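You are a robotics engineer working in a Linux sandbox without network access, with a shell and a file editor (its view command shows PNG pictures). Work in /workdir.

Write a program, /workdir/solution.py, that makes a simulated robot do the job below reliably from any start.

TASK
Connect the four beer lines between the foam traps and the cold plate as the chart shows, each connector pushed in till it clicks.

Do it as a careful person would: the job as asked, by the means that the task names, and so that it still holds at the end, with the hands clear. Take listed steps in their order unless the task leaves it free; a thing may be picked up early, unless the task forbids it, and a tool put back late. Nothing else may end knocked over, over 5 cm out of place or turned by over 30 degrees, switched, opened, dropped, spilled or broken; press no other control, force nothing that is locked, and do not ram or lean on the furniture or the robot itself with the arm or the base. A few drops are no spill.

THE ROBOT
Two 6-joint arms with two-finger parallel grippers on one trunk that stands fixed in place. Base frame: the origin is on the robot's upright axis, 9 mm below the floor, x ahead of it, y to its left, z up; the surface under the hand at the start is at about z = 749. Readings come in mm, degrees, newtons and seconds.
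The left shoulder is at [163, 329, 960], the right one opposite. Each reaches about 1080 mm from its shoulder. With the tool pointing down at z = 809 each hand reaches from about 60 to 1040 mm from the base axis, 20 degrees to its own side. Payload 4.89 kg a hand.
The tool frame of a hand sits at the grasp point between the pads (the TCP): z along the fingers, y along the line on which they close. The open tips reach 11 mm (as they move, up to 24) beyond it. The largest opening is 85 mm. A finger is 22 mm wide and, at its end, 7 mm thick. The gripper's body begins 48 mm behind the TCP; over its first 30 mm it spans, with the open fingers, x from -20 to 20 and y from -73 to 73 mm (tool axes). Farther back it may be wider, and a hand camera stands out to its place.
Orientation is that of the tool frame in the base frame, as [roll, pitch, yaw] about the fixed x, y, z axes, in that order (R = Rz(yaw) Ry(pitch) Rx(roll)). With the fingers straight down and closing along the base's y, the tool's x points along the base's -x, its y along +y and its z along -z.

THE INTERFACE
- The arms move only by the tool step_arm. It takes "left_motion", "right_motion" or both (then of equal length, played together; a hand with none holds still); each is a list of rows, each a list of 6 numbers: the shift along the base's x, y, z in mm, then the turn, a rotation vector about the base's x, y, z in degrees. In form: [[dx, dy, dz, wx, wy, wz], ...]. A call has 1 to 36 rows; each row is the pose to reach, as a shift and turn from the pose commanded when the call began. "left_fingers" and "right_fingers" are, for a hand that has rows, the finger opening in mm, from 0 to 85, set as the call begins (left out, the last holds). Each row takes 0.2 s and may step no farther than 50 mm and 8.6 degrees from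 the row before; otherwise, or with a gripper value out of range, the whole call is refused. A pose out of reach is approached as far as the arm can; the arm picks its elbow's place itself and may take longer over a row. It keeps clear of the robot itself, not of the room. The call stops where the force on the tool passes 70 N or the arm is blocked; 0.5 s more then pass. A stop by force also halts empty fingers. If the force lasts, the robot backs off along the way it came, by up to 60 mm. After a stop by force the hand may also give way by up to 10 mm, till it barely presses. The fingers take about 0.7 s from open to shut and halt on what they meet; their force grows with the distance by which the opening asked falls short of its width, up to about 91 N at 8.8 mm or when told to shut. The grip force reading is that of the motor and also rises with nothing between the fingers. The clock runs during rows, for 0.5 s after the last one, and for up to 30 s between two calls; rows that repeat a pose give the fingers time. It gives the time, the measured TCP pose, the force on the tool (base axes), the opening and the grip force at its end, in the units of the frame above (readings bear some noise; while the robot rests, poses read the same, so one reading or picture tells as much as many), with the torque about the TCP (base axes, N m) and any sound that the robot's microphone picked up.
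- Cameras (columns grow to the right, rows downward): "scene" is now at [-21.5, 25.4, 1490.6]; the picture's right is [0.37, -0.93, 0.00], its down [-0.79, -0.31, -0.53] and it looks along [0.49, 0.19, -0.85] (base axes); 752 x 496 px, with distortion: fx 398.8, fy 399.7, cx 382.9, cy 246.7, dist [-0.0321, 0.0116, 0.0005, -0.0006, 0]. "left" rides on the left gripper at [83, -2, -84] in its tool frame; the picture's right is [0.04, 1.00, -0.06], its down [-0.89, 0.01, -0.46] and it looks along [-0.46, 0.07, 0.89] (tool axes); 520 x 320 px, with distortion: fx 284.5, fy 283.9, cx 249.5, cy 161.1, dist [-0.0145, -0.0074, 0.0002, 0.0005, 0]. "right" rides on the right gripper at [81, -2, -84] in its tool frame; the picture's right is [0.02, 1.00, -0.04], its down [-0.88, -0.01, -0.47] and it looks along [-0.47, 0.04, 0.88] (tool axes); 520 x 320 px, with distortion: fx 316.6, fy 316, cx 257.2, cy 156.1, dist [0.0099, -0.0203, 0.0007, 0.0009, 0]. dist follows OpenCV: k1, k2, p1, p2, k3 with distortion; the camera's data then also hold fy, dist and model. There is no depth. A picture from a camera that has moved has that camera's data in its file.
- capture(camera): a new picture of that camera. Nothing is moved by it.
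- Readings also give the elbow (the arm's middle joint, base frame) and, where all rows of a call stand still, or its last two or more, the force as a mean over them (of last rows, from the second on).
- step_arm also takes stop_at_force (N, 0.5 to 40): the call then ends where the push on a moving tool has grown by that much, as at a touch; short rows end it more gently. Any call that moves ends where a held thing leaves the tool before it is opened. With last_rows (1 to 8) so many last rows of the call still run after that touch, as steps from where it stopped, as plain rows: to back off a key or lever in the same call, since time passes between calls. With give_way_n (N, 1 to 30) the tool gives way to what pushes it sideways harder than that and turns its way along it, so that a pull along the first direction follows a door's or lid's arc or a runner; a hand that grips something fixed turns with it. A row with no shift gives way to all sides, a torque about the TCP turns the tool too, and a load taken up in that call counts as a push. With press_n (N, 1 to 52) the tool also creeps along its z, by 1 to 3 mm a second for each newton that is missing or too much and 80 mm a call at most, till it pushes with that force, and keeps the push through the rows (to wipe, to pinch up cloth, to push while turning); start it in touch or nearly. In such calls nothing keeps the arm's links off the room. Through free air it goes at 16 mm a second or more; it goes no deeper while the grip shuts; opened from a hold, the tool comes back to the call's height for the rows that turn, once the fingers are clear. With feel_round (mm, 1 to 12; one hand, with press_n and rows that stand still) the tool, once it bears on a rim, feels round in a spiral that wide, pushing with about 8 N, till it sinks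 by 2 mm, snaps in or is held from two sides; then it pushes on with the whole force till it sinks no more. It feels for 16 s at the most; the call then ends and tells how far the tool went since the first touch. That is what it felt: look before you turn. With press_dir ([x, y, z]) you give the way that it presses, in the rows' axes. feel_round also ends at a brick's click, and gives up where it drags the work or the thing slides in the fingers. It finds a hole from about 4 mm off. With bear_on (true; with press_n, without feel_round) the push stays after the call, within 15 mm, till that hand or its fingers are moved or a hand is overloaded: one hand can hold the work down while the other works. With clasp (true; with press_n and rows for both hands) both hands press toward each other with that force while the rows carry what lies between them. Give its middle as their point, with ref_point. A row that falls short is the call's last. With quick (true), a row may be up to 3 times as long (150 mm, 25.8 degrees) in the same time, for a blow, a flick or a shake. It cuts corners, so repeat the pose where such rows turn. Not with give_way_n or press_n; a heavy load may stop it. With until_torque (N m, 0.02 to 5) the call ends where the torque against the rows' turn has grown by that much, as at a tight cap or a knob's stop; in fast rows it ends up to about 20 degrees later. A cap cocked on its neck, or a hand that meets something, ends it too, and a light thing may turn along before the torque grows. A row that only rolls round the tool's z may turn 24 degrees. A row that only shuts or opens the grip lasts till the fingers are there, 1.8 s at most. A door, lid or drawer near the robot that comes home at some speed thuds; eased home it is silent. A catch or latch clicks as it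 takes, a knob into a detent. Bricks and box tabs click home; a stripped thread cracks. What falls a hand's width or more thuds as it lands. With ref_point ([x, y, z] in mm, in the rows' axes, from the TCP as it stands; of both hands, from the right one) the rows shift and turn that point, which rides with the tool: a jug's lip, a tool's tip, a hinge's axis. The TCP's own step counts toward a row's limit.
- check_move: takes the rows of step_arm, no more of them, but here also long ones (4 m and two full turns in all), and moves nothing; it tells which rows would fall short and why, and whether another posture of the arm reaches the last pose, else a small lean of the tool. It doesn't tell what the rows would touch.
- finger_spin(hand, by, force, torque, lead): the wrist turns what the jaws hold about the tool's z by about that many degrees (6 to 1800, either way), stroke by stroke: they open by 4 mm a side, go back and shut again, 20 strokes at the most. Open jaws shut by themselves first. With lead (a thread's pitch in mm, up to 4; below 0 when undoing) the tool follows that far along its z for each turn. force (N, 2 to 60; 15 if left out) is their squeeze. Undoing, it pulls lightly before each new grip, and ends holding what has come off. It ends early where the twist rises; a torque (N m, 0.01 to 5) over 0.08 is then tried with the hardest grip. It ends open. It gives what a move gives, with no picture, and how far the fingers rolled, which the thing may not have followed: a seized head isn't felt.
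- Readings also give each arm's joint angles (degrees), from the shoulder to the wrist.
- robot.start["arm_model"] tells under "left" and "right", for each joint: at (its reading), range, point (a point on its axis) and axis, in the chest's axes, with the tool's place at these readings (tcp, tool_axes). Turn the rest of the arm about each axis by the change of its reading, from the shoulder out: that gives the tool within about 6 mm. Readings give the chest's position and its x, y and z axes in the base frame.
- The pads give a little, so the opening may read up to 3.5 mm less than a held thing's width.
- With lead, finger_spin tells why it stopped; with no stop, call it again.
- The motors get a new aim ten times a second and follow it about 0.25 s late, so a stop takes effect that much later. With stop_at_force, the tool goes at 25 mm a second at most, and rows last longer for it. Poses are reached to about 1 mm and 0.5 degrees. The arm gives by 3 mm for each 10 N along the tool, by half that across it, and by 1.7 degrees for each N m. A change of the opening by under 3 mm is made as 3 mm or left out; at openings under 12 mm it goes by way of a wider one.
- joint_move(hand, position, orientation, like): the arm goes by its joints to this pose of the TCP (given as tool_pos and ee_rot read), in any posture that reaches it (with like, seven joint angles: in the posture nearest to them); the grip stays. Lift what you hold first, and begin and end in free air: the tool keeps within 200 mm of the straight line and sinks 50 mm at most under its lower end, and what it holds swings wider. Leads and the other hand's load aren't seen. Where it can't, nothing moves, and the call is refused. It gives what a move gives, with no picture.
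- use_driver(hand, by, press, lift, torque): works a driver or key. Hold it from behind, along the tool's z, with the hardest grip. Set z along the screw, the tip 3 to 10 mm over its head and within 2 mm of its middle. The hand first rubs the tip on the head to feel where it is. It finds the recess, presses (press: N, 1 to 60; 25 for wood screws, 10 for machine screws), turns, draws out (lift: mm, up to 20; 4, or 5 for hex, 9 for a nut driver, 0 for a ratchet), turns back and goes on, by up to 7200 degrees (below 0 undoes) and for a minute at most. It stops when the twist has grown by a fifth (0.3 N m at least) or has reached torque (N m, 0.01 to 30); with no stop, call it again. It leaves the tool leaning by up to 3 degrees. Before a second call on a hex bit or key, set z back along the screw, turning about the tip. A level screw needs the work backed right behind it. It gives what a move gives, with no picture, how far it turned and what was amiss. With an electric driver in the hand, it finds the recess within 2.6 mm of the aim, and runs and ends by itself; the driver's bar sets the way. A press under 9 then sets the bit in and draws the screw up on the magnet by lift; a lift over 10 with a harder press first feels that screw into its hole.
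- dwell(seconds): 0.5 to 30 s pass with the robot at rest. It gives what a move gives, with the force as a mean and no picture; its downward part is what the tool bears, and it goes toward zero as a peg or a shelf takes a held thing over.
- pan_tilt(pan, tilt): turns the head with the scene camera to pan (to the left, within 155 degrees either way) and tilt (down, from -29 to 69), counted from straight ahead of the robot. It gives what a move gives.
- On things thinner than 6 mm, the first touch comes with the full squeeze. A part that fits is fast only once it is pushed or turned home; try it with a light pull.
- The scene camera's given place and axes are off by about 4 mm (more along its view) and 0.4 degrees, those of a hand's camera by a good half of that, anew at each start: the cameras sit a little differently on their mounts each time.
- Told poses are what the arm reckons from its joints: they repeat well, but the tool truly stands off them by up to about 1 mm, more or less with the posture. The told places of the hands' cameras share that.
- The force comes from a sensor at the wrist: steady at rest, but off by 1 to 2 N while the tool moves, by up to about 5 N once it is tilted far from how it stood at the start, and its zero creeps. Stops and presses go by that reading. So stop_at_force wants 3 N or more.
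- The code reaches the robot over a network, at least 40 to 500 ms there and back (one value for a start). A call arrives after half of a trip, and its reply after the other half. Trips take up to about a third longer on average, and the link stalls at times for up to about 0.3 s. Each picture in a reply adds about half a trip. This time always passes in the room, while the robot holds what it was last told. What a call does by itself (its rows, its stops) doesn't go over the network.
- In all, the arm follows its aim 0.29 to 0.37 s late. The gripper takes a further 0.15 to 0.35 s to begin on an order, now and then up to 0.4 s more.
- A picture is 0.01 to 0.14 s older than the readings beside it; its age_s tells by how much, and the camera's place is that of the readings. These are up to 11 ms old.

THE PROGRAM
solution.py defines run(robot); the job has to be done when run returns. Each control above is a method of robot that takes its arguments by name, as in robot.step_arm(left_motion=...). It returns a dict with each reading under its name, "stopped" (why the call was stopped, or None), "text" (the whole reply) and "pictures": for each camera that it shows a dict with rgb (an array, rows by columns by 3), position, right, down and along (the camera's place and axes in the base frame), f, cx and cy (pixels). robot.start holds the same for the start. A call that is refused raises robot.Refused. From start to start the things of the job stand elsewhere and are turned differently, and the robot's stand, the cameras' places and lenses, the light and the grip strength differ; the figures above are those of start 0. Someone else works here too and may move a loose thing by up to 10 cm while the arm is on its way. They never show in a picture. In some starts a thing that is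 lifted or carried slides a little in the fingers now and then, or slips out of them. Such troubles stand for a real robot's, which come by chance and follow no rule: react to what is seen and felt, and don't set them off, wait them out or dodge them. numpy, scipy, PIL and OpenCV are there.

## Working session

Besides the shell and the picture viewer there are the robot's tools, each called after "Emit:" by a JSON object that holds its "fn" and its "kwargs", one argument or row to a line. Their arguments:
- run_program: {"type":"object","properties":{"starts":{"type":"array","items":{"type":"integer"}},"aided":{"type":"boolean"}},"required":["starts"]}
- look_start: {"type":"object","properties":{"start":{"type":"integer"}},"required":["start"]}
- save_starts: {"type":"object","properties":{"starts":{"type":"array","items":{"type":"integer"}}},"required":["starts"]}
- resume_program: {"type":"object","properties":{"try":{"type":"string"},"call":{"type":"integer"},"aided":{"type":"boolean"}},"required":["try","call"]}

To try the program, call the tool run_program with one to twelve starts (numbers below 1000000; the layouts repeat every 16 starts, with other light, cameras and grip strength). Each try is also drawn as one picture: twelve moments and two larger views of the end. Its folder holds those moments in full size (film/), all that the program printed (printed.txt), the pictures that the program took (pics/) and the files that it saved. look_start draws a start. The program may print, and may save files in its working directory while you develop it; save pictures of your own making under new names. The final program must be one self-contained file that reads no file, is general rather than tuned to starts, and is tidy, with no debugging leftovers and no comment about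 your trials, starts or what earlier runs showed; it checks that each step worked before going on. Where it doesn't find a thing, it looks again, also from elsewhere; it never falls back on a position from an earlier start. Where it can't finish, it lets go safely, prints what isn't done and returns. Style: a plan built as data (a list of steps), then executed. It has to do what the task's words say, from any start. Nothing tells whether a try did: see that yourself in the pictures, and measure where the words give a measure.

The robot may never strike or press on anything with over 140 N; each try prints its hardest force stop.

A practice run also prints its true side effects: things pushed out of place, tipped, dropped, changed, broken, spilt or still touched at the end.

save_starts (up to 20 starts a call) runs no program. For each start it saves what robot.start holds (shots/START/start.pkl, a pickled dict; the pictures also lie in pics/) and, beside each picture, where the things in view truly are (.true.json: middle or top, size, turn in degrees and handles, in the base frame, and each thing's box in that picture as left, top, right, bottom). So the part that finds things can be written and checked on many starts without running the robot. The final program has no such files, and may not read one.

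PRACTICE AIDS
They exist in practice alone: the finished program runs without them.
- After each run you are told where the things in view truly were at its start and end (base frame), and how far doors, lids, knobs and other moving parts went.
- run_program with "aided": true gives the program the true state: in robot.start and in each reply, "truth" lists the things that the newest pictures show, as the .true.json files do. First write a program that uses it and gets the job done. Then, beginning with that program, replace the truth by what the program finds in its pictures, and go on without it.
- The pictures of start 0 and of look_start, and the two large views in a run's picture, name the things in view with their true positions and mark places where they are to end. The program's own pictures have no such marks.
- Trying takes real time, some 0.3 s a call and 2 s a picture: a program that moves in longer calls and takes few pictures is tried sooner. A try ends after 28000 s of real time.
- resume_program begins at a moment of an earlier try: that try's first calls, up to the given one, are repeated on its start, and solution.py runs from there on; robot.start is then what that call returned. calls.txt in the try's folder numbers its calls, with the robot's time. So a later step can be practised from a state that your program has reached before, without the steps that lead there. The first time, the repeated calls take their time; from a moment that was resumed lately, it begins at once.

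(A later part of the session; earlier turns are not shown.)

View /workdir/dev/z.png

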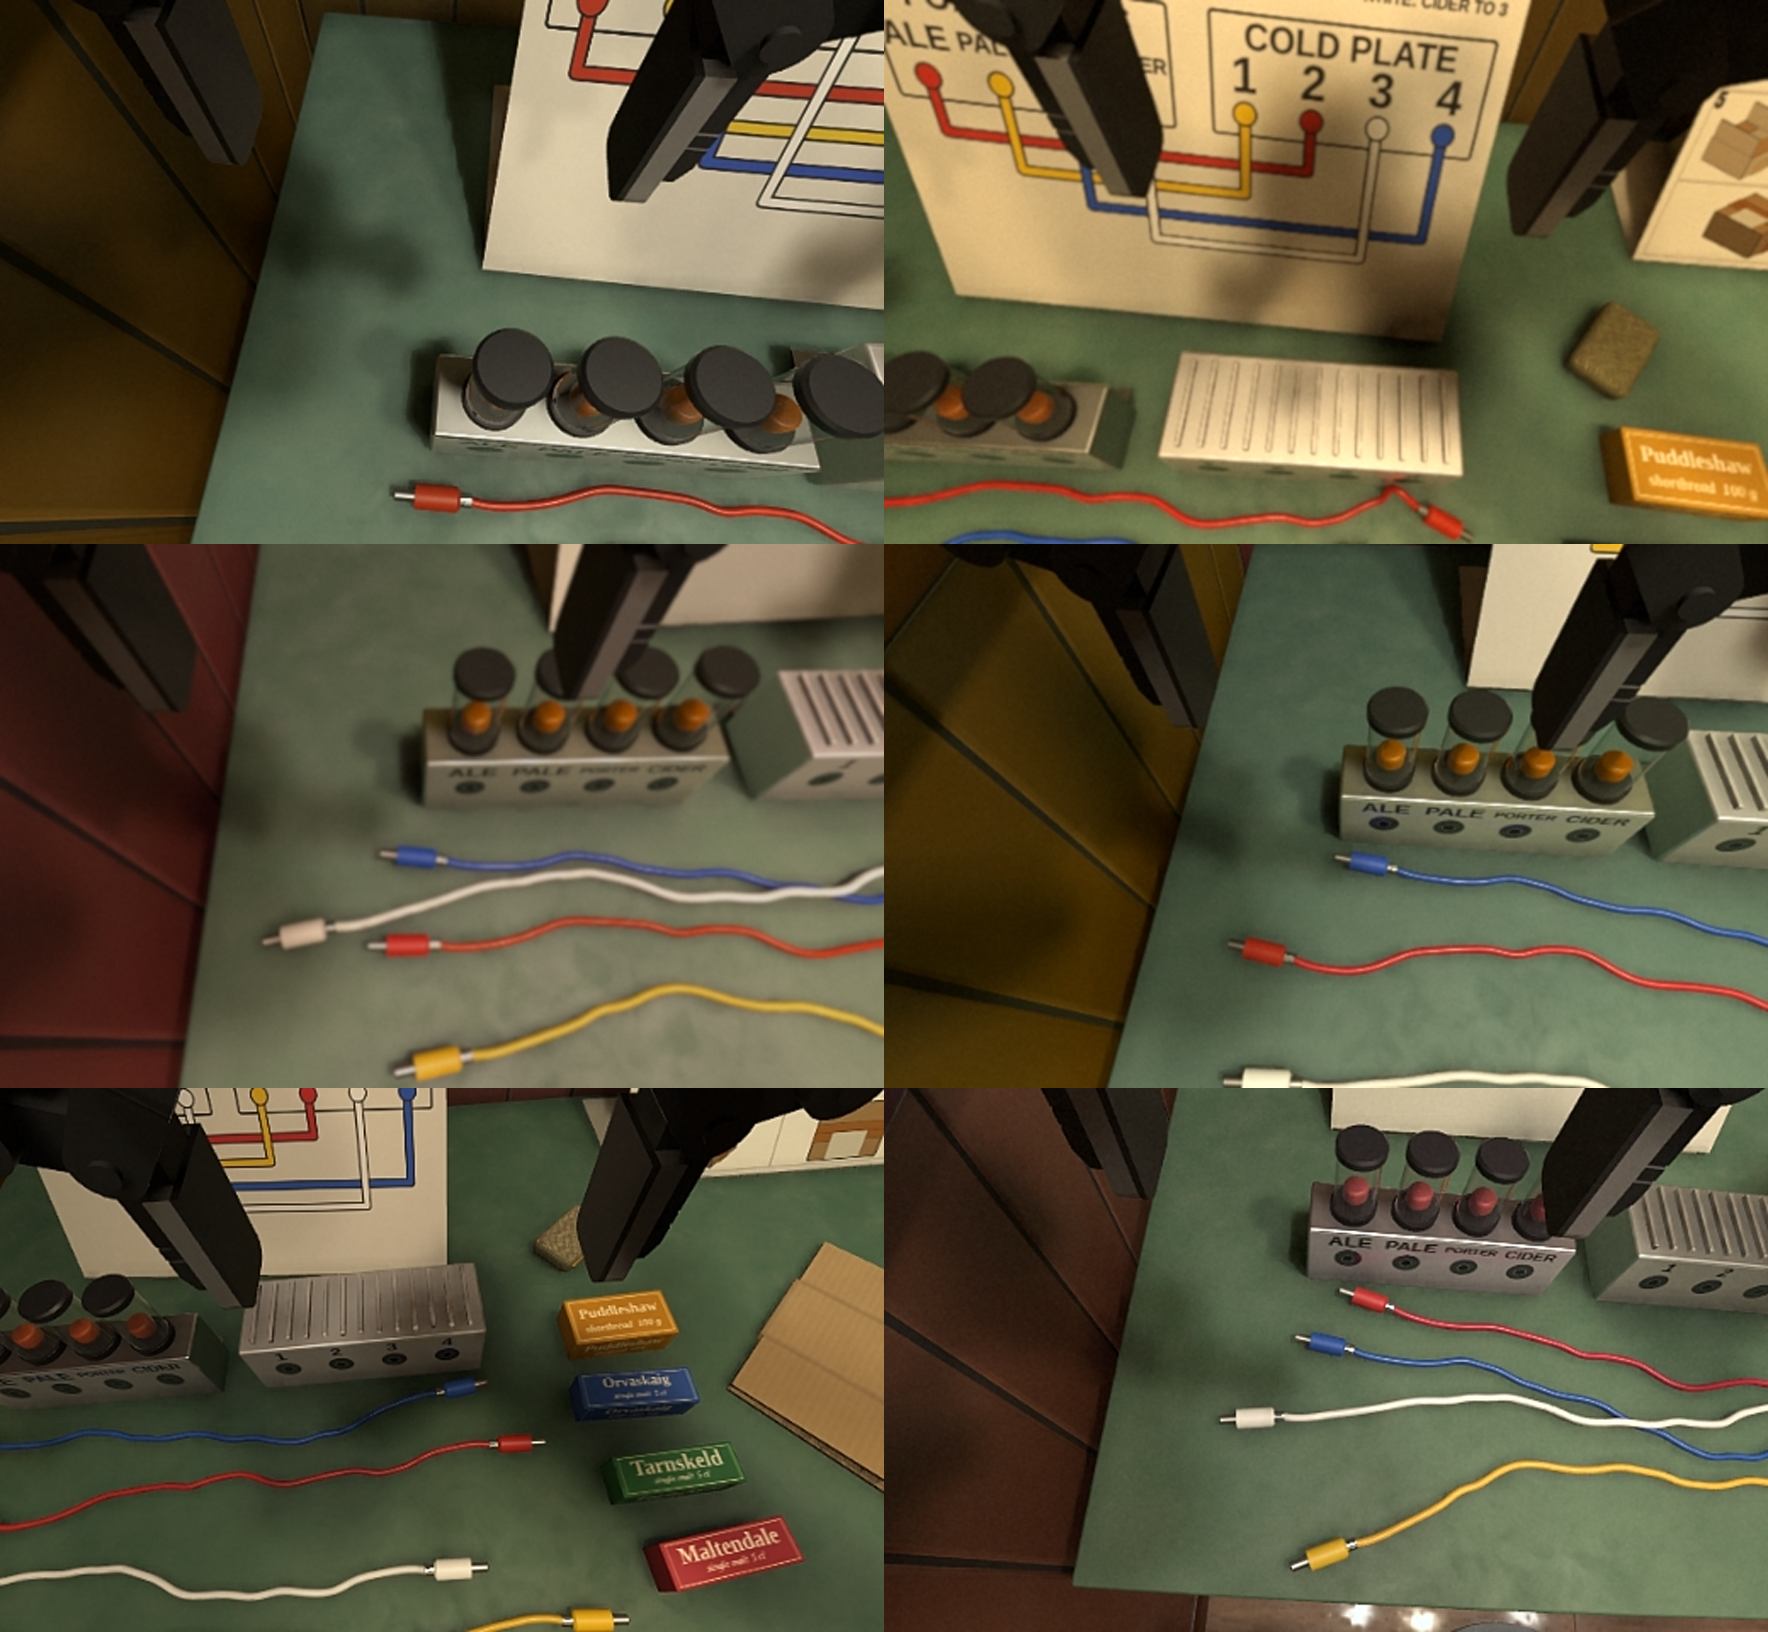

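View /workdir/dev/z2.png

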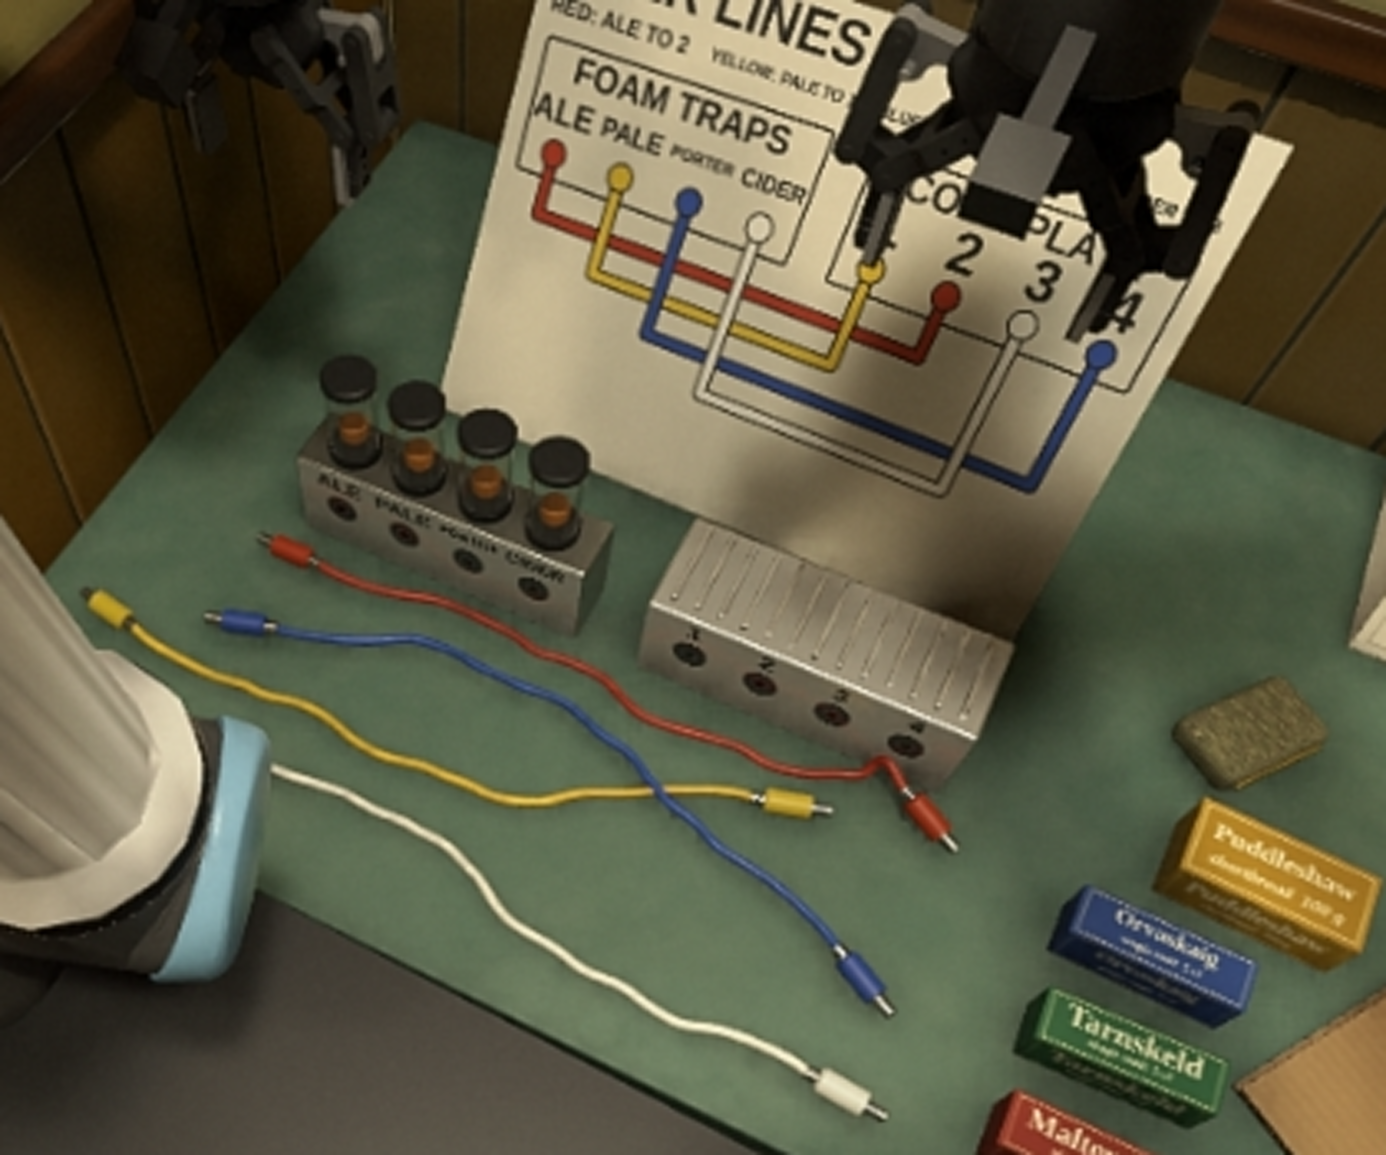

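```bash
cd /workdir; cat > dev/base0.py <<'E'
import numpy as np, pickle, cv2
from scipy.spatial.transform import Rotation as Rot
def toolR(head, lean, side=0.0):
    return (Rot.from_euler('z',head,degrees=True)*Rot.from_euler('x',side,degrees=True)*Rot.from_euler('y',-lean,degrees=True)).as_matrix()@np.diag([-1.,1,-1])
class B:
    def __init__(s,robot):
        s.r=robot; s.last=robot.start; s.log=[]
    def pose(s,h):
        return np.array(s.last[h+'_tool_pos'],float),Rot.from_euler('xyz',s.last[h+'_ee_rot'],degrees=True).as_matrix()
    def go(s,h,p,R=None,f=None,step=45,**kw):
        p0,R0=s.pose(h)
        if R is None: R=R0
        d=np.array(p,float)-p0; w=Rot.from_matrix(R@R0.T).as_rotvec(degrees=True)
        n=int(max(1,np.ceil(np.linalg.norm(d)/step),np.ceil(np.linalg.norm(w)/8)))
        n=min(n,36)
        rows=[list(map(float,np.r_[d,w]*(i+1)/n)) for i in range(n)]
        a={h+'_motion':rows}
        if f is not None: a[h+'_fingers']=f
        s.last=s.r.step_arm(**a,**kw)
        p1,R1=s.pose(h)
        print('go',h,np.round(p,1),'err',np.round(p1-p,2),np.round(Rot.from_matrix(R1@R.T).as_rotvec(degrees=True),2),'F',s.last[h+'_ft_force'],'gap',s.last[h+'_finger_gap'],s.last['stopped'],list(s.last.get('pictures',{})),'t',s.last['t'])
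        return s.last
    def cap(s,c,tag=''):
        r=s.r.capture(camera=c)
        s.log.append(dict(tag=tag,cam=c,pic=r['pictures'][c],read={k:v for k,v in s.last.items() if k not in('pictures','arm_model')},truth=r.get('truth')))
        return r
    def save(s):
        pickle.dump(s.log,open('log.pkl','wb'))
E
cat dev/base0.py > solution.py; cat >> solution.py <<'E'
def run(robot):
    b=B(robot)
    print([ (t['name'],t.get('centre')) for t in robot.start.get('truth',[])])
    r=b.go('left',[430,380,900],toolR(0,18))
    print(r['text']); print(r.keys())
    r=b.cap('left'); print(r['text'], r.keys())
    b.go('left',[470,380,830],toolR(0,18)); b.cap('left')
    b.go('left',[490,380,810],toolR(0,25)); b.cap('left')
    b.go('left',[480,450,830],toolR(-35,18)); b.cap('left')
    b.go('left',[480,310,830],toolR(35,18)); b.cap('left')
    b.go('left',[470,380,830],toolR(0,18),f=0); b.cap('left')
    b.go('right',[470,120,900],toolR(90,35)); b.cap('right'); b.cap('scene')
    b.go('right',[470,40,1000],toolR(0,18))
    b.go('right',[470,130,830],toolR(0,18)); b.cap('right')
    b.go('right',[470,60,830],toolR(35,18)); b.cap('right')
    b.go('right',[400,130,900],toolR(0,18)); b.cap('right')
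    b.go('right',[470,40,1000],toolR(0,18))
    b.go('left',[420,545,830],toolR(0,0))
    b.go('left',[420,545,790],toolR(0,0))
    r=b.go('left',[420,545,765],toolR(0,0),step=1,stop_at_force=3); print(r['text'])
    b.go('left',[420,545,790],toolR(0,0),f=16)
    b.go('left',[420,545,780],toolR(0,0))
    r=b.go('left',[420,545,765],toolR(0,0),step=1,stop_at_force=3)
    b.go('left',[420,545,790],toolR(0,0),f=36)
    b.go('left',[420,545,780],toolR(0,0))
    r=b.go('left',[420,545,760],toolR(0,0),step=1,stop_at_force=3)
    b.go('left',[420,545,790],toolR(0,18),f=16)
    b.go('left',[420,545,782],toolR(0,18))
    r=b.go('left',[420,545,765],toolR(0,18),step=1,stop_at_force=3)
    b.go('left',[420,545,900],toolR(0,0))
    b.save()
E
```

```text
(no output)
```

Emit:
{"fn": "run_program", "kwargs": {
  "starts": [0],
  "aided": true
}}

```text
start 0: the program ran to its end; ended at 48 s after 36 calls; force stops 0; side effects: none; picture: runs/003_start0/film.png
truly, at the start (base frame, mm): red beer line middle [408.0, 241.0, 753.0]; red connector middle [379.0, 485.0, 757.0], turned -173.0 degrees; red connector middle [425.0, -5.0, 757.0], turned 179.0 degrees; yellow beer line middle [277.0, 203.0, 753.0]; yellow connector middle [287.0, 446.0, 757.0], turned -16.0 degrees; yellow connector middle [281.0, -43.0, 757.0], turned 178.0 degrees; blue beer line middle [459.0, 282.0, 753.0]; blue connector middle [464.0, 528.0, 757.0], turned 175.0 degrees; blue connector middle [485.0, 39.0, 757.0], turned -33.0 degrees; white beer line middle [329.0, 306.0, 753.0]; white connector middle [333.0, 552.0, 757.0], turned 180.0 degrees; white connector middle [325.0, 60.0, 757.0], turned -4.0 degrees; whisky box middle [460.0, -118.0, 766.0], turned -91.0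 degrees; shortbread box middle [536.0, -122.0, 766.0], turned -87.0 degrees; whisky box middle [384.0, -131.0, 766.0], turned -87.0 degrees; tweed purse middle [660.0, -105.0, 762.0]
truly, at the end (base frame, mm): red beer line middle [408.0, 241.0, 753.0]; red connector middle [379.0, 485.0, 757.0], turned -173.0 degrees; red connector middle [425.0, -5.0, 757.0], turned 179.0 degrees; yellow beer line middle [277.0, 203.0, 753.0]; yellow connector middle [281.0, -43.0, 757.0], turned 178.0 degrees; blue beer line middle [459.0, 282.0, 753.0]; blue connector middle [464.0, 528.0, 757.0], turned 175.0 degrees; blue connector middle [485.0, 39.0, 757.0], turned -33.0 degrees; white beer line middle [329.0, 306.0, 753.0]; white connector middle [325.0, 60.0, 757.0], turned -4.0 degrees; whisky box middle [460.0, -118.0, 766.0], turned -91.0 degrees; shortbread box middle [536.0, -122.0, 766.0], turned -87.0 degrees; whisky box middle [384.0, -131.0, 766.0], turned -87.0 degrees; tweed purse middle [660.0, -105.0, 762.0]; whisky box middle [318.0, -151.0, 766.0], turned -83.0 degrees; line chart middle [742.0, 248.0, 884.0], turned -94.0 degrees
 line, as far along as the tool got [] t 32.0
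t: 32.0
left_tool_pos: [420.1, 545.6, 773.4]
left_ee_rot: [179.7, 0.0, 179.9]
left_ft_force: [-0.1, -0.2, 0.3]
left_wrist_torque: [0.02, -0.04, 0.02]
left_finger_gap: 0.0
left_grasp_force: 72.2
left_joint angles: [-39.6, 13.3, 0.0, 142.8, 156.4, 90.2, -39.7]
left_elbow: [140.1, 477.1, 1374.0]
right_tool_pos: [470.5, 40.1, 1000.1]
right_ee_rot: [179.9, 17.7, -180.0]
right_ft_force: [0.1, 0.7, -0.2]
right_wrist_torque: [-0.08, 0.02, -0.02]
right_finger_gap: 85.3
right_grasp_force: 0.0
right_joint angles: [40.2, 13.9, 0.0, 101.1, 128.7, 101.3, 38.8]
right_elbow: [132.9, -348.9, 1373.2]
left joints allow a turn about the tool's z of: [130.0, -210.0]
chest position: [-0.0, -0.2, 960.0]
chest axes: [[1.0, 0.0, 0.0], [0.0, 1.0, 0.0], [0.0, 0.0, 1.0]]
head pan, tilt: [21.5, 58.2]
stopped in row 19 (left hand): the force on the tool changed by as much as was asked; the commanded pose now lies on the row's line, as far along as the tool got
go left [420 545 790] err [ 0.2 -0.6  0.1] [-0.1 -0.2 -0.1] F [0.0, -0.2, -0.1] gap 15.9 None [] t 33.5
go left [420 545 780] err [ 0.   0.5 -0.4] [ 0.2  0.4 -0.1] F [-0.3, 0.0, 0.4] gap 15.9 None [] t 34.5
go left [420 545 765] err [-0.1  0.6  9.1] [-0.1 -0.2 -0.1] F [0.0, -0.3, 0.5] gap 15.9 stopped in row 8 (left hand): the force on the tool changed by as much as was asked; the commanded pose now lies on the row's line, as far along as the tool got [] t 36.8
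go left [420 545 790] err [ 0.3 -0.8 -0.4] [0.2 0.4 0.4] F [-0.2, 0.0, -0.4] gap 35.9 None [] t 38.3
go left [420 545 780] err [-0.2  0.5  0.3] [-0.1 -0.2 -0.1] F [0.2, -0.6, 0.4] gap 35.9 None [] t 39.2
go left [420 545 760] err [ 0.   0.4 12.5] [-0.1 -0.2 -0.1] F [0.5, -0.5, 0.2] gap 35.9 stopped in row 10 (left hand): the force on the tool changed by as much as was asked; the commanded pose now lies on the row's line, as far along as the tool got [] t 42.0
go left [420 545 790] err [-0.3 -0.1  0. ] [ 0.19  0.2  -0.04] F [0.1, -1.0, -0.4] gap 15.9 None [] t 43.3
go left [420 545 782] err [-0.2 -0.1 -0.1] [-0.29  0.1  -0.09] F [0.3, -0.7, 0.2] gap 15.9 None [] t 44.2
go left [420 545 765] err [ 0.9  0.1 11.2] [-0.29  0.1  -0.09] F [0.2, -1.1, 0.7] gap 15.9 stopped in row 8 (left hand): the force on the tool changed by as much as was asked; the commanded pose now lies on the row's line, as far along as the tool got [] t 46.5
go left [420 545 900] err [-1.2 -0.6 -0.2] [-0.  -0.5  0. ] F [-0.1, 0.0, -0.7] gap 15.9 None [] t 48.0
```

```bash
cd /workdir; ls runs/003_start0 runs/003_start0/pics; head -75 runs/003_start0/printed.txt | cut -c1-400; cat > dev/sheet.py <<'E'
import pickle,cv2,numpy as np,sys
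def sheet(ims,out,cols=3,sc=1.0):
    H=max(i.shape[0] for i in ims);W=max(i.shape[1] for i in ims)
    ims=[cv2.copyMakeBorder(i,0,H-i.shape[0],0,W-i.shape[1],0) for i in ims]
    while len(ims)%cols: ims.append(np.zeros_like(ims[0]))
    m=np.vstack([np.hstack(ims[k:k+cols]) for k in range(0,len(ims),cols)])
    if sc!=1: m=cv2.resize(m,None,fx=sc,fy=sc,interpolation=cv2.INTER_CUBIC if sc>1 else cv2.INTER_AREA)
    cv2.imwrite(out,m)
if __name__=='__main__':
    L=pickle.load(open(sys.argv[1]+'/log.pkl','rb'))
    idx=eval(sys.argv[2]) if len(sys.argv)>2 else range(len(L))
    ims=[]
    for i in idx:
        e=L[i]; im=e['pic']['rgb'][:,:,::-1]
        im=(cv2.resize(im,(520,320),interpolation=cv2.INTER_AREA) if e['cam']=='scene' else im[::-1,::-1]).copy()
        cv2.putText(im,f"{i} {e['cam']} {e['tag']}",(4,312),0,0.45,(0,255,255),1)
        ims.append(im)
    sheet(ims,'dev/s.png',3,float(sys.argv[3]) if len(sys.argv)>3 else 1)
E
python3 dev/sheet.py runs/003_start0
```

```text
runs/003_start0:
calls.txt
film
film.png
log.pkl
pics
printed.txt
solution.py

runs/003_start0/pics:
000_left.json
000_left.png
000_right.json
000_right.png
000_scene.json
000_scene.png
002_left.json
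002_left.png
004_left.json
004_left.png
006_left.json
006_left.png
009_left.json
009_left.png
011_left.json
011_left.png
013_left.json
013_left.png
016_right.json
016_right.png
017_scene.json
017_scene.png
021_right.json
021_right.png
023_right.json
023_right.png
025_right.json
025_right.png
[('red beer line', [408.0, 241.0, 753.0]), ('red connector', [379.0, 485.0, 757.0]), ('red connector', [425.0, -5.0, 757.0]), ('yellow beer line', [277.0, 203.0, 753.0]), ('yellow connector', [287.0, 446.0, 757.0]), ('yellow connector', [281.0, -43.0, 757.0]), ('blue beer line', [459.0, 282.0, 753.0]), ('blue connector', [464.0, 528.0, 757.0]), ('blue connector', [485.0, 39.0, 757.0]), ('white bee
go left [430 380 900] err [ 0.  -0.7 -0.2] [ 0.19 -0.1   0.26] F [0.1, -1.5, 0.4] gap 85.3 None [] t 2.1
t: 2.1
left_tool_pos: [430.0, 379.3, 899.8]
left_ee_rot: [179.8, 18.1, -179.8]
left_ft_force: [0.1, -1.5, 0.4]
left_wrist_torque: [0.21, 0.05, 0.06]
left_finger_gap: 85.3
left_grasp_force: 0.0
left_joint angles: [-18.7, -15.7, 0.0, 149.0, 150.5, 84.5, -17.7]
left_elbow: [-47.0, 375.9, 1369.2]
right_tool_pos: [472.1, 43.3, 1082.9]
right_ee_rot: [-180.0, 0.0, -180.0]
right_ft_force: [-0.2, 0.0, -0.4]
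right_wrist_torque: [0.02, -0.03, 0.0]
right_finger_gap: 85.3
right_grasp_force: 0.0
right_joint angles: [35.9, 15.8, 0.0, 80.6, 96.5, 90.0, 35.9]
right_elbow: [149.9, -346.1, 1369.0]
left joints allow a turn about the tool's z of: [150.0, -190.0]
chest position: [-0.0, -0.2, 960.0]
chest axes: [[1.0, 0.0, -0.0001], [0.0, 1.0, 0.0], [0.0001, 0.0, 1.0]]
head pan, tilt: [21.5, 58.2]
dict_keys(['stopped', 'text', 't', 'left_tool_pos', 'left_ee_rot', 'left_ft_force', 'left_wrist_torque', 'left_finger_gap', 'left_grasp_force', 'left_joint angles', 'left_elbow', 'right_tool_pos', 'right_ee_rot', 'right_ft_force', 'right_wrist_torque', 'right_finger_gap', 'right_grasp_force', 'right_joint angles', 'right_elbow', "left joints allow a turn about the tool's z of", 'chest position', '
taken dict_keys(['stopped', 'text', 'taken', 'truth', 'pictures'])
go left [470 380 830] err [ 0.1 -0.1  0.1] [-0.09  0.3  -0.43] F [-0.5, -0.9, 0.4] gap 85.3 None [] t 3.4
go left [490 380 810] err [-5.7  1.1  2.2] [0.36 0.3  0.97] F [-16.4, 0.9, 8.0] gap 86.1 None [] t 4.5
go left [480 450 830] err [-1.9 -3.9 -4.2] [-1.22  0.24 -0.18] F [-21.8, -8.7, -1.8] gap 82.9 None [] t 6.4
go left [480 310 830] err [7.2 3.3 3.3] [ 0.58  0.16 -0.71] F [-3.1, 1.9, 5.1] gap 84.8 None [] t 9.1
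go left [470 380 830] err [ 0.2  0.4 -1.6] [-0.19  0.1   0.24] F [0.0, -1.3, 0.1] gap 0.0 None [] t 10.9
go right [470 120 900] err [-0.1 -0.1 -0.1] [ 0.2 -0.  -0.2] F [-0.2, -0.3, -0.7] gap 85.3 None [] t 14.3
go right [ 470   40 1000] err [0.4 0.2 0.5] [0.19 0.   0.36] F [0.0, 0.9, -0.6] gap 85.3 None [] t 17.7
go right [470 130 830] err [ 0.1 -0.1 -0.9] [-0.19  0.2  -0.16] F [0.0, 1.1, -0.1] gap 85.3 None [] t 19.6
go right [470  60 830] err [ 0.1 -0.4  1.4] [ 0.23 -0.33  0.1 ] F [-0.1, 1.8, 2.3] gap 85.3 None [] t 21.4
go right [400 130 900] err [-0.5  0.2 -1. ] [ 0.   0.3 -0.1] F [-0.1, 0.8, -0.6] gap 85.3 None [] t 23.3
go right [ 470   40 1000] err [ 0.1 -0.3  0.6] [0.19 0.3  0.06] F [0.0, 1.1, -0.2] gap 85.3 None [] t 25.1
go left [420 545 830] err [-0.7 -0.5  0.5] [-0.3 -0.3 -0.1] F [0.1, -0.5, 0.1] gap 0.0 None [] t 26.6
go left [420 545 790] err [0.6 0.4 0.1] [ 0.2  0.5 -0.1] F [0.1, -0.4, 0.2] gap 0.0 None [] t 27.5
go left [420 545 765] err [0.1 0.6 8.4] [ 0.3 -0.  -0.1] F [-0.1, -0.2, 0.3] gap 0.0 stopped in row 19 (left hand): the force on the tool changed by as much as was asked; the commanded pose now lies on the row's line, as far along as the tool got [] t 32.0
t: 32.0
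left_tool_pos: [420.1, 545.6, 773.4]
left_ee_rot: [179.7, 0.0, 179.9]
left_ft_force: [-0.1, -0.2, 0.3]
left_wrist_torque: [0.02, -0.04, 0.02]
left_finger_gap: 0.0
left_grasp_force: 72.2
left_joint angles: [-39.6, 13.3, 0.0, 142.8, 156.4, 90.2, -39.7]
left_elbow: [140.1, 477.1, 1374.0]
right_tool_pos: [470.5, 40.1, 1000.1]
right_ee_rot: [179.9, 17.7, -180.0]
right_ft_force: [0.1, 0.7, -0.2]
right_wrist_torque: [-0.08, 0.02, -0.02]
right_finger_gap: 85.3
right_grasp_force: 0.0
right_joint angles: [40.2, 13.9, 0.0, 101.1, 128.7, 101.3, 38.8]
right_elbow: [132.9, -348.9, 1373.2]
left joints allow a turn about the tool's z of: [130.0, -210.0]
chest position: [-0.0, -0.2, 960.0]
chest axes: [[1.0, 0.0, 0.0], [0.0, 1.0, 0.0], [0.0, 0.0, 1.0]]
head pan, tilt: [21.5, 58.2]
stopped in row 19 (left hand): the force on the tool changed by as much as was asked; the commanded pose now lies on the row's line, as far along as the tool got
go left [420 545 790] err [ 0.2 -0.6  0.1] [-0.1 -0.2 -0.1] F [0.0, -0.2, -0.1] gap 15.9 None [] t 33.5
go left [420 545 780] err [ 0.   0.5 -0.4] [ 0.2  0.4 -0.1] F [-0.3, 0.0, 0.4] gap 15.9 None [] t 34.5
go left [420 545 765] err [-0.1  0.6  9.1] [-0.1 -0.2 -0.1] F [0.0, -0.3, 0.5] gap 15.9 stopped in row 8 (left hand): the force on the tool changed by as much as was asked; the commanded pose now lies on the row's line, as far along as the tool got [] t 36.8
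go left [420 545 790] err [ 0.3 -0.8 -0.4] [0.2 0.4 0.4] F [-0.2, 0.0, -0.4] gap 35.9 None [] t 38.3
go left [420 545 780] err [-0.2  0.5  0.3] [-0.1 -0.2 -0.1] F [0.2, -0.6, 0.4] gap 35.9 None [] t 39.2
go left [420 545 760] err [ 0.   0.4 12.5] [-0.1 -0.2 -0.1] F [0.5, -0.5, 0.2] gap 35.9 stopped in row 10 (left hand): the force on the tool changed by as much as was asked; the commanded pose now lies on the row's line, as far along as the tool got [] t 42.0
go left [420 545 790] err [-0.3 -0.1  0. ] [ 0.19  0.2  -0.04] F [0.1, -1.0, -0.4] gap 15.9 None [] t 43.3
go left [420 545 782] err [-0.2 -0.1 -0.1] [-0.29  0.1  -0.09] F [0.3, -0.7, 0.2] gap 15.9 None [] t 44.2
go left [420 545 765] err [ 0.9  0.1 11.2] [-0.29  0.1  -0.09] F [0.2, -1.1, 0.7] gap 15.9 stopped in row 8 (left hand): the force on the tool changed by as much as was asked; the commanded pose now lies on the row's line, as far along as the tool got [] t 46.5
go left [420 545 900] err [-1.2 -0.6 -0.2] [-0.  -0.5  0. ] F [-0.1, 0.0, -0.7] gap 15.9 None [] t 48.0
```

View /workdir/dev/s.png

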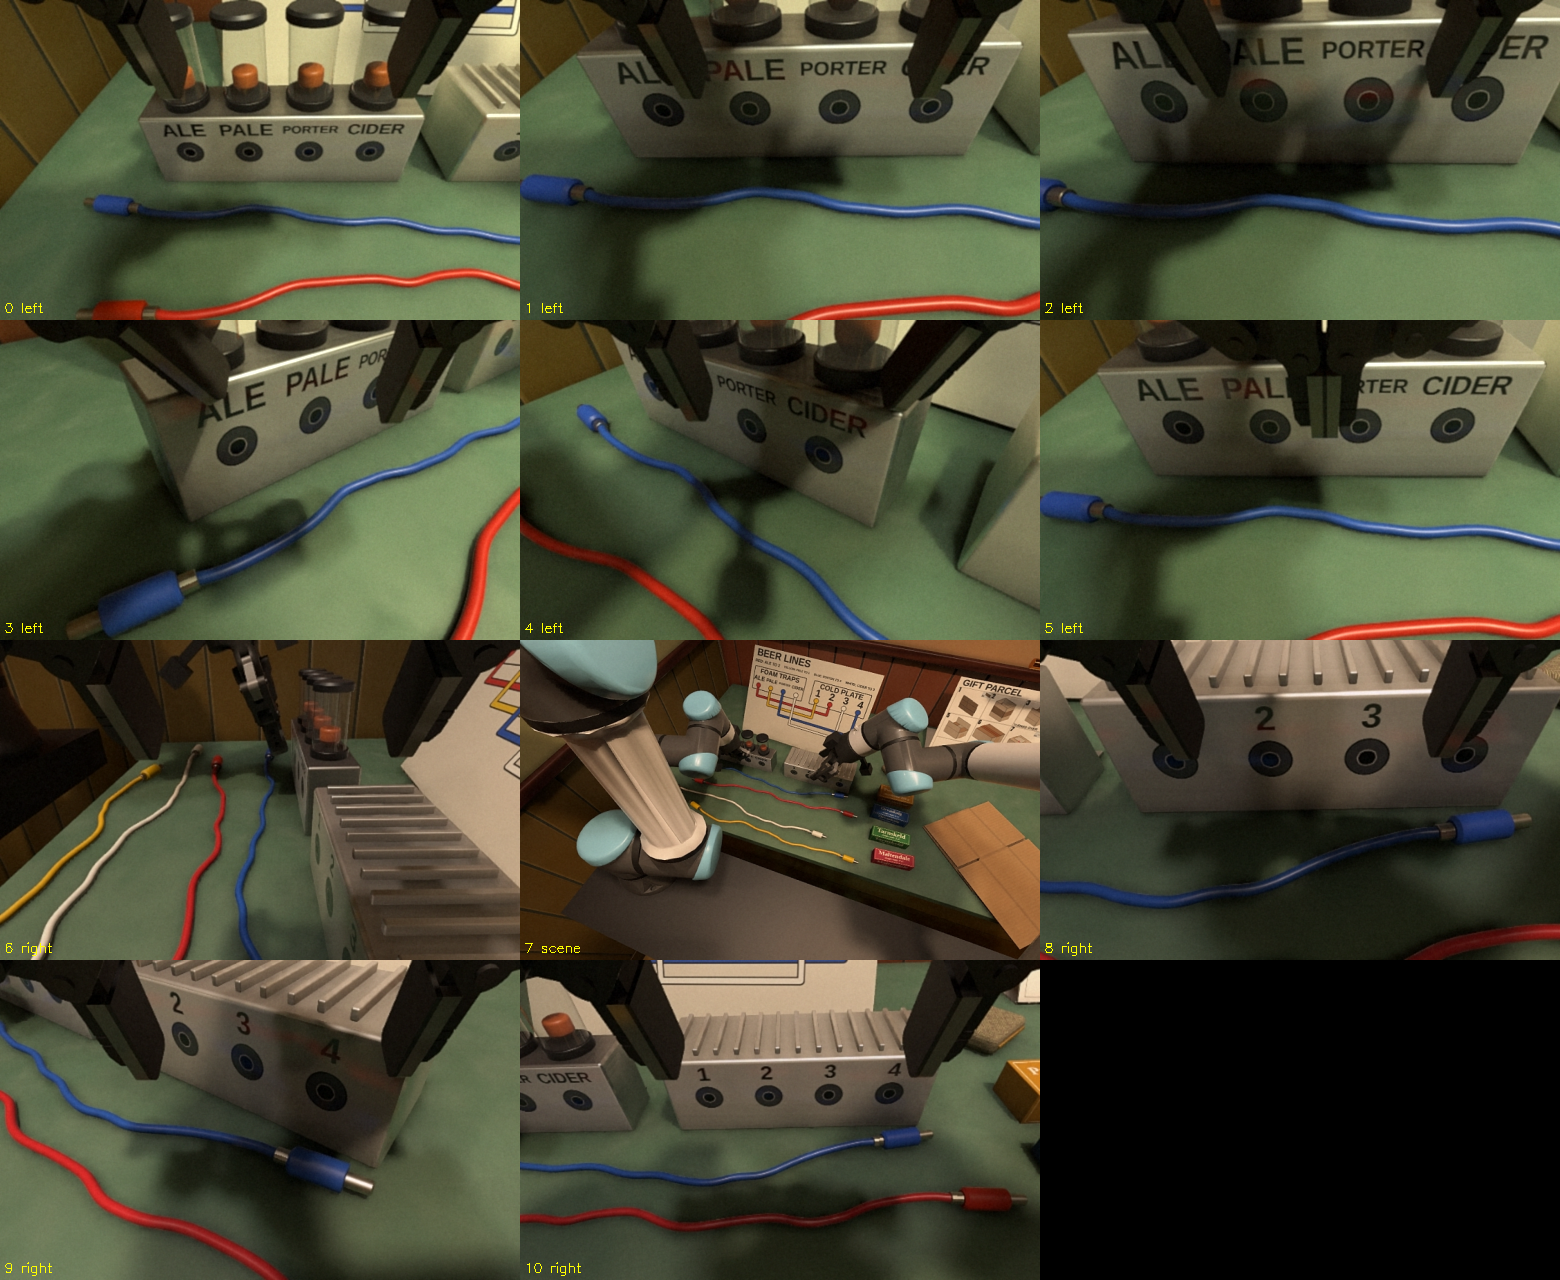

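```bash
cd /workdir; cat > dev/cam0.py <<'E'
import numpy as np, cv2
class Cam:
    def __init__(s,p):
        s.rgb=p['rgb']; s.p=np.array(p['position'],float); R=np.array([p['right'],p['down'],p['along']],float).T
        u,_,v=np.linalg.svd(R); s.R=u@v
        s.K=np.array([[p['f'],0,p['cx']],[0,p.get('fy',p['f']),p['cy']],[0,0,1.]]); s.d=np.array(p.get('dist',np.zeros(5)),float)
    def proj(s,P):
        P=np.asarray(P,float); q=(P-s.p)@s.R; x=q[...,0]/q[...,2]; y=q[...,1]/q[...,2]; r=x*x+y*y; k=s.d
        g=1+k[0]*r+k[1]*r*r+k[4]*r**3
        return np.stack([s.K[0,0]*(x*g+2*k[2]*x*y+k[3]*(r+2*x*x))+s.K[0,2], s.K[1,1]*(y*g+k[2]*(r+2*y*y)+2*k[3]*x*y)+s.K[1,2]],-1)
    def ray(s,uv):
        q=cv2.undistortPoints(np.array(uv,float).reshape(-1,1,2),s.K,s.d).reshape(-1,2)
        d=np.c_[q,np.ones(len(q))]@s.R.T; d/=np.linalg.norm(d,axis=1)[:,None]
        return d[0] if np.ndim(uv)==1 else d
    def onz(s,uv,z):
        d=s.ray(uv); return s.p+d*((z-s.p[2])/d[...,2])[...,None]
def tri(obs):
    A=np.zeros((3,3));b=np.zeros(3)
    for c,uv in obs:
        d=c.ray(uv);M=np.eye(3)-np.outer(d,d);A+=M;b+=M@c.p
    P=np.linalg.solve(A,b)
    return P,[np.round(c.proj(P)-uv,1).tolist() for c,uv in obs]
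E
cat > dev/g.py <<'E'
import pickle,sys; sys.path.insert(0,'dev')
from cam0 import *
from sheet import sheet
L=pickle.load(open('runs/003_start0/log.pkl','rb')); C=[Cam(e['pic']) for e in L]
def o(x,y):
    i=(y//320)*3+x//520; return C[i],np.array([519-x%520,319-y%320.])
S=[]
for ob in [[(190,151),(663,108),(237,444),(1183,427),(1164,101)],[(248,151),(749,108),(315,414),(1270,427),(1263,100)],[(309,151),(839,107),(751,425),(1368,100)],[(371,151),(931,106),(824,454),(1452,425),(1477,99)],
   [(1175,759),(709,1097)],[(1270,758),(768,1096),(185,1039)],[(1366,757),(828,1094),(247,1062)],[(1465,756),(888,1093),(326,1091)],
   [(139,117),(577,57),(1098,375)],[(422,114),(1021,43),(1543,364)],[(166,181),(641,156),(1159,474),(191,521)],[(400,180),(966,154),(1483,476),(874,527)]]:
    P,r=tri([o(*q) for q in ob]); print(np.round(P,1),r); S.append(P)
S=np.array(S)
# fronto-parallel views
ims=[]
for i,k in [(0,0),(1,0),(8,4),(10,4)]:
    c=S[k:k+4].mean(0); u=S[k+3]-S[k]; u[2]=0; u/=np.linalg.norm(u)
    a,b=np.meshgrid(np.arange(-110,110,.25),np.arange(50,-50,-.25))
    P=c+a[...,None]*u+b[...,None]*np.array([0,0,1]); m=C[i].proj(P).astype('f4')
    ims.append(cv2.convertScaleAbs(cv2.remap(C[i].rgb[:,:,::-1],m[...,0],m[...,1],cv2.INTER_CUBIC),alpha=1.6))
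ims.append(cv2.convertScaleAbs(cv2.resize(C[6].rgb[::-1,::-1,::-1][0:133,100:393],None,fx=3,fy=3,interpolation=cv2.INTER_CUBIC),alpha=2.2))
a,b=np.meshgrid(np.arange(-44,44,.1),np.arange(20,-20,-.1)); u=np.array([.17,-.985,0]); v=np.array([.985,.17,0])
P=np.array([485,39,757])+a[...,None]*u+b[...,None]*v; m=C[9].proj(P).astype('f4'); ims.append(cv2.convertScaleAbs(cv2.remap(C[9].rgb[:,:,::-1],m[...,0],m[...,1],cv2.INTER_CUBIC),alpha=1.6))
sheet(ims,'dev/s.png',2)
# cap top
c,uv=o(313,8); d=c.ray(uv); 
for x in (515,525,530,535): print(x,c.p+d*(x-c.p[0])/d[0])
E
python3 dev/g.py
```

```text
[496.2 461.5 792.3] [[-0.0, 0.9], [-0.0, -0.7], [-0.5, -1.0], [0.1, 0.4], [0.1, 0.1]]
[497.1 411.7 791.9] [[-0.4, 0.6], [-0.4, 0.1], [-0.4, -0.9], [0.7, 0.5], [0.5, -0.6]]
[497.8 361.4 791.8] [[0.1, 0.5], [-0.5, -0.0], [0.3, -0.6], [0.3, -0.1]]
[499.4 311.1 791.4] [[0.6, 1.0], [-0.3, 0.4], [0.4, -1.0], [-0.7, -0.6], [0.1, -0.3]]
[496.5 199.6 790.4] [[0.5, -1.3], [-0.3, 0.8]]
[502.7 152.  785.9] [[-0.1, -1.4], [0.0, 0.8], [0.1, 0.1]]
[503.8 101.8 785.7] [[0.1, -0.1], [-0.1, 0.2], [0.1, -0.2]]
[504.2  51.5 785.8] [[1.4, 0.7], [-1.0, 0.3], [0.7, -1.1]]
[499.8 497.6 822.9] [[1.2, -1.4], [-1.3, 0.6], [-0.6, 1.5]]
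[501.9 279.2 825.2] [[-0.8, -0.8], [1.2, -0.1], [0.2, 1.3]]
[498.2 494.4 751.1] [[-1.5, 1.5], [1.9, -0.8], [0.0, -0.8], [0.0, -0.6]]
[501.9 277.2 751.9] [[1.4, 0.0], [1.5, -0.2], [-3.2, 0.8], [-0.2, -0.9]]
515 [515.         363.64258705 896.17932112]
525 [525.         362.96276476 893.16669368]
530 [530.         362.62285361 891.66037997]
535 [535.         362.28294246 890.15406625]
```

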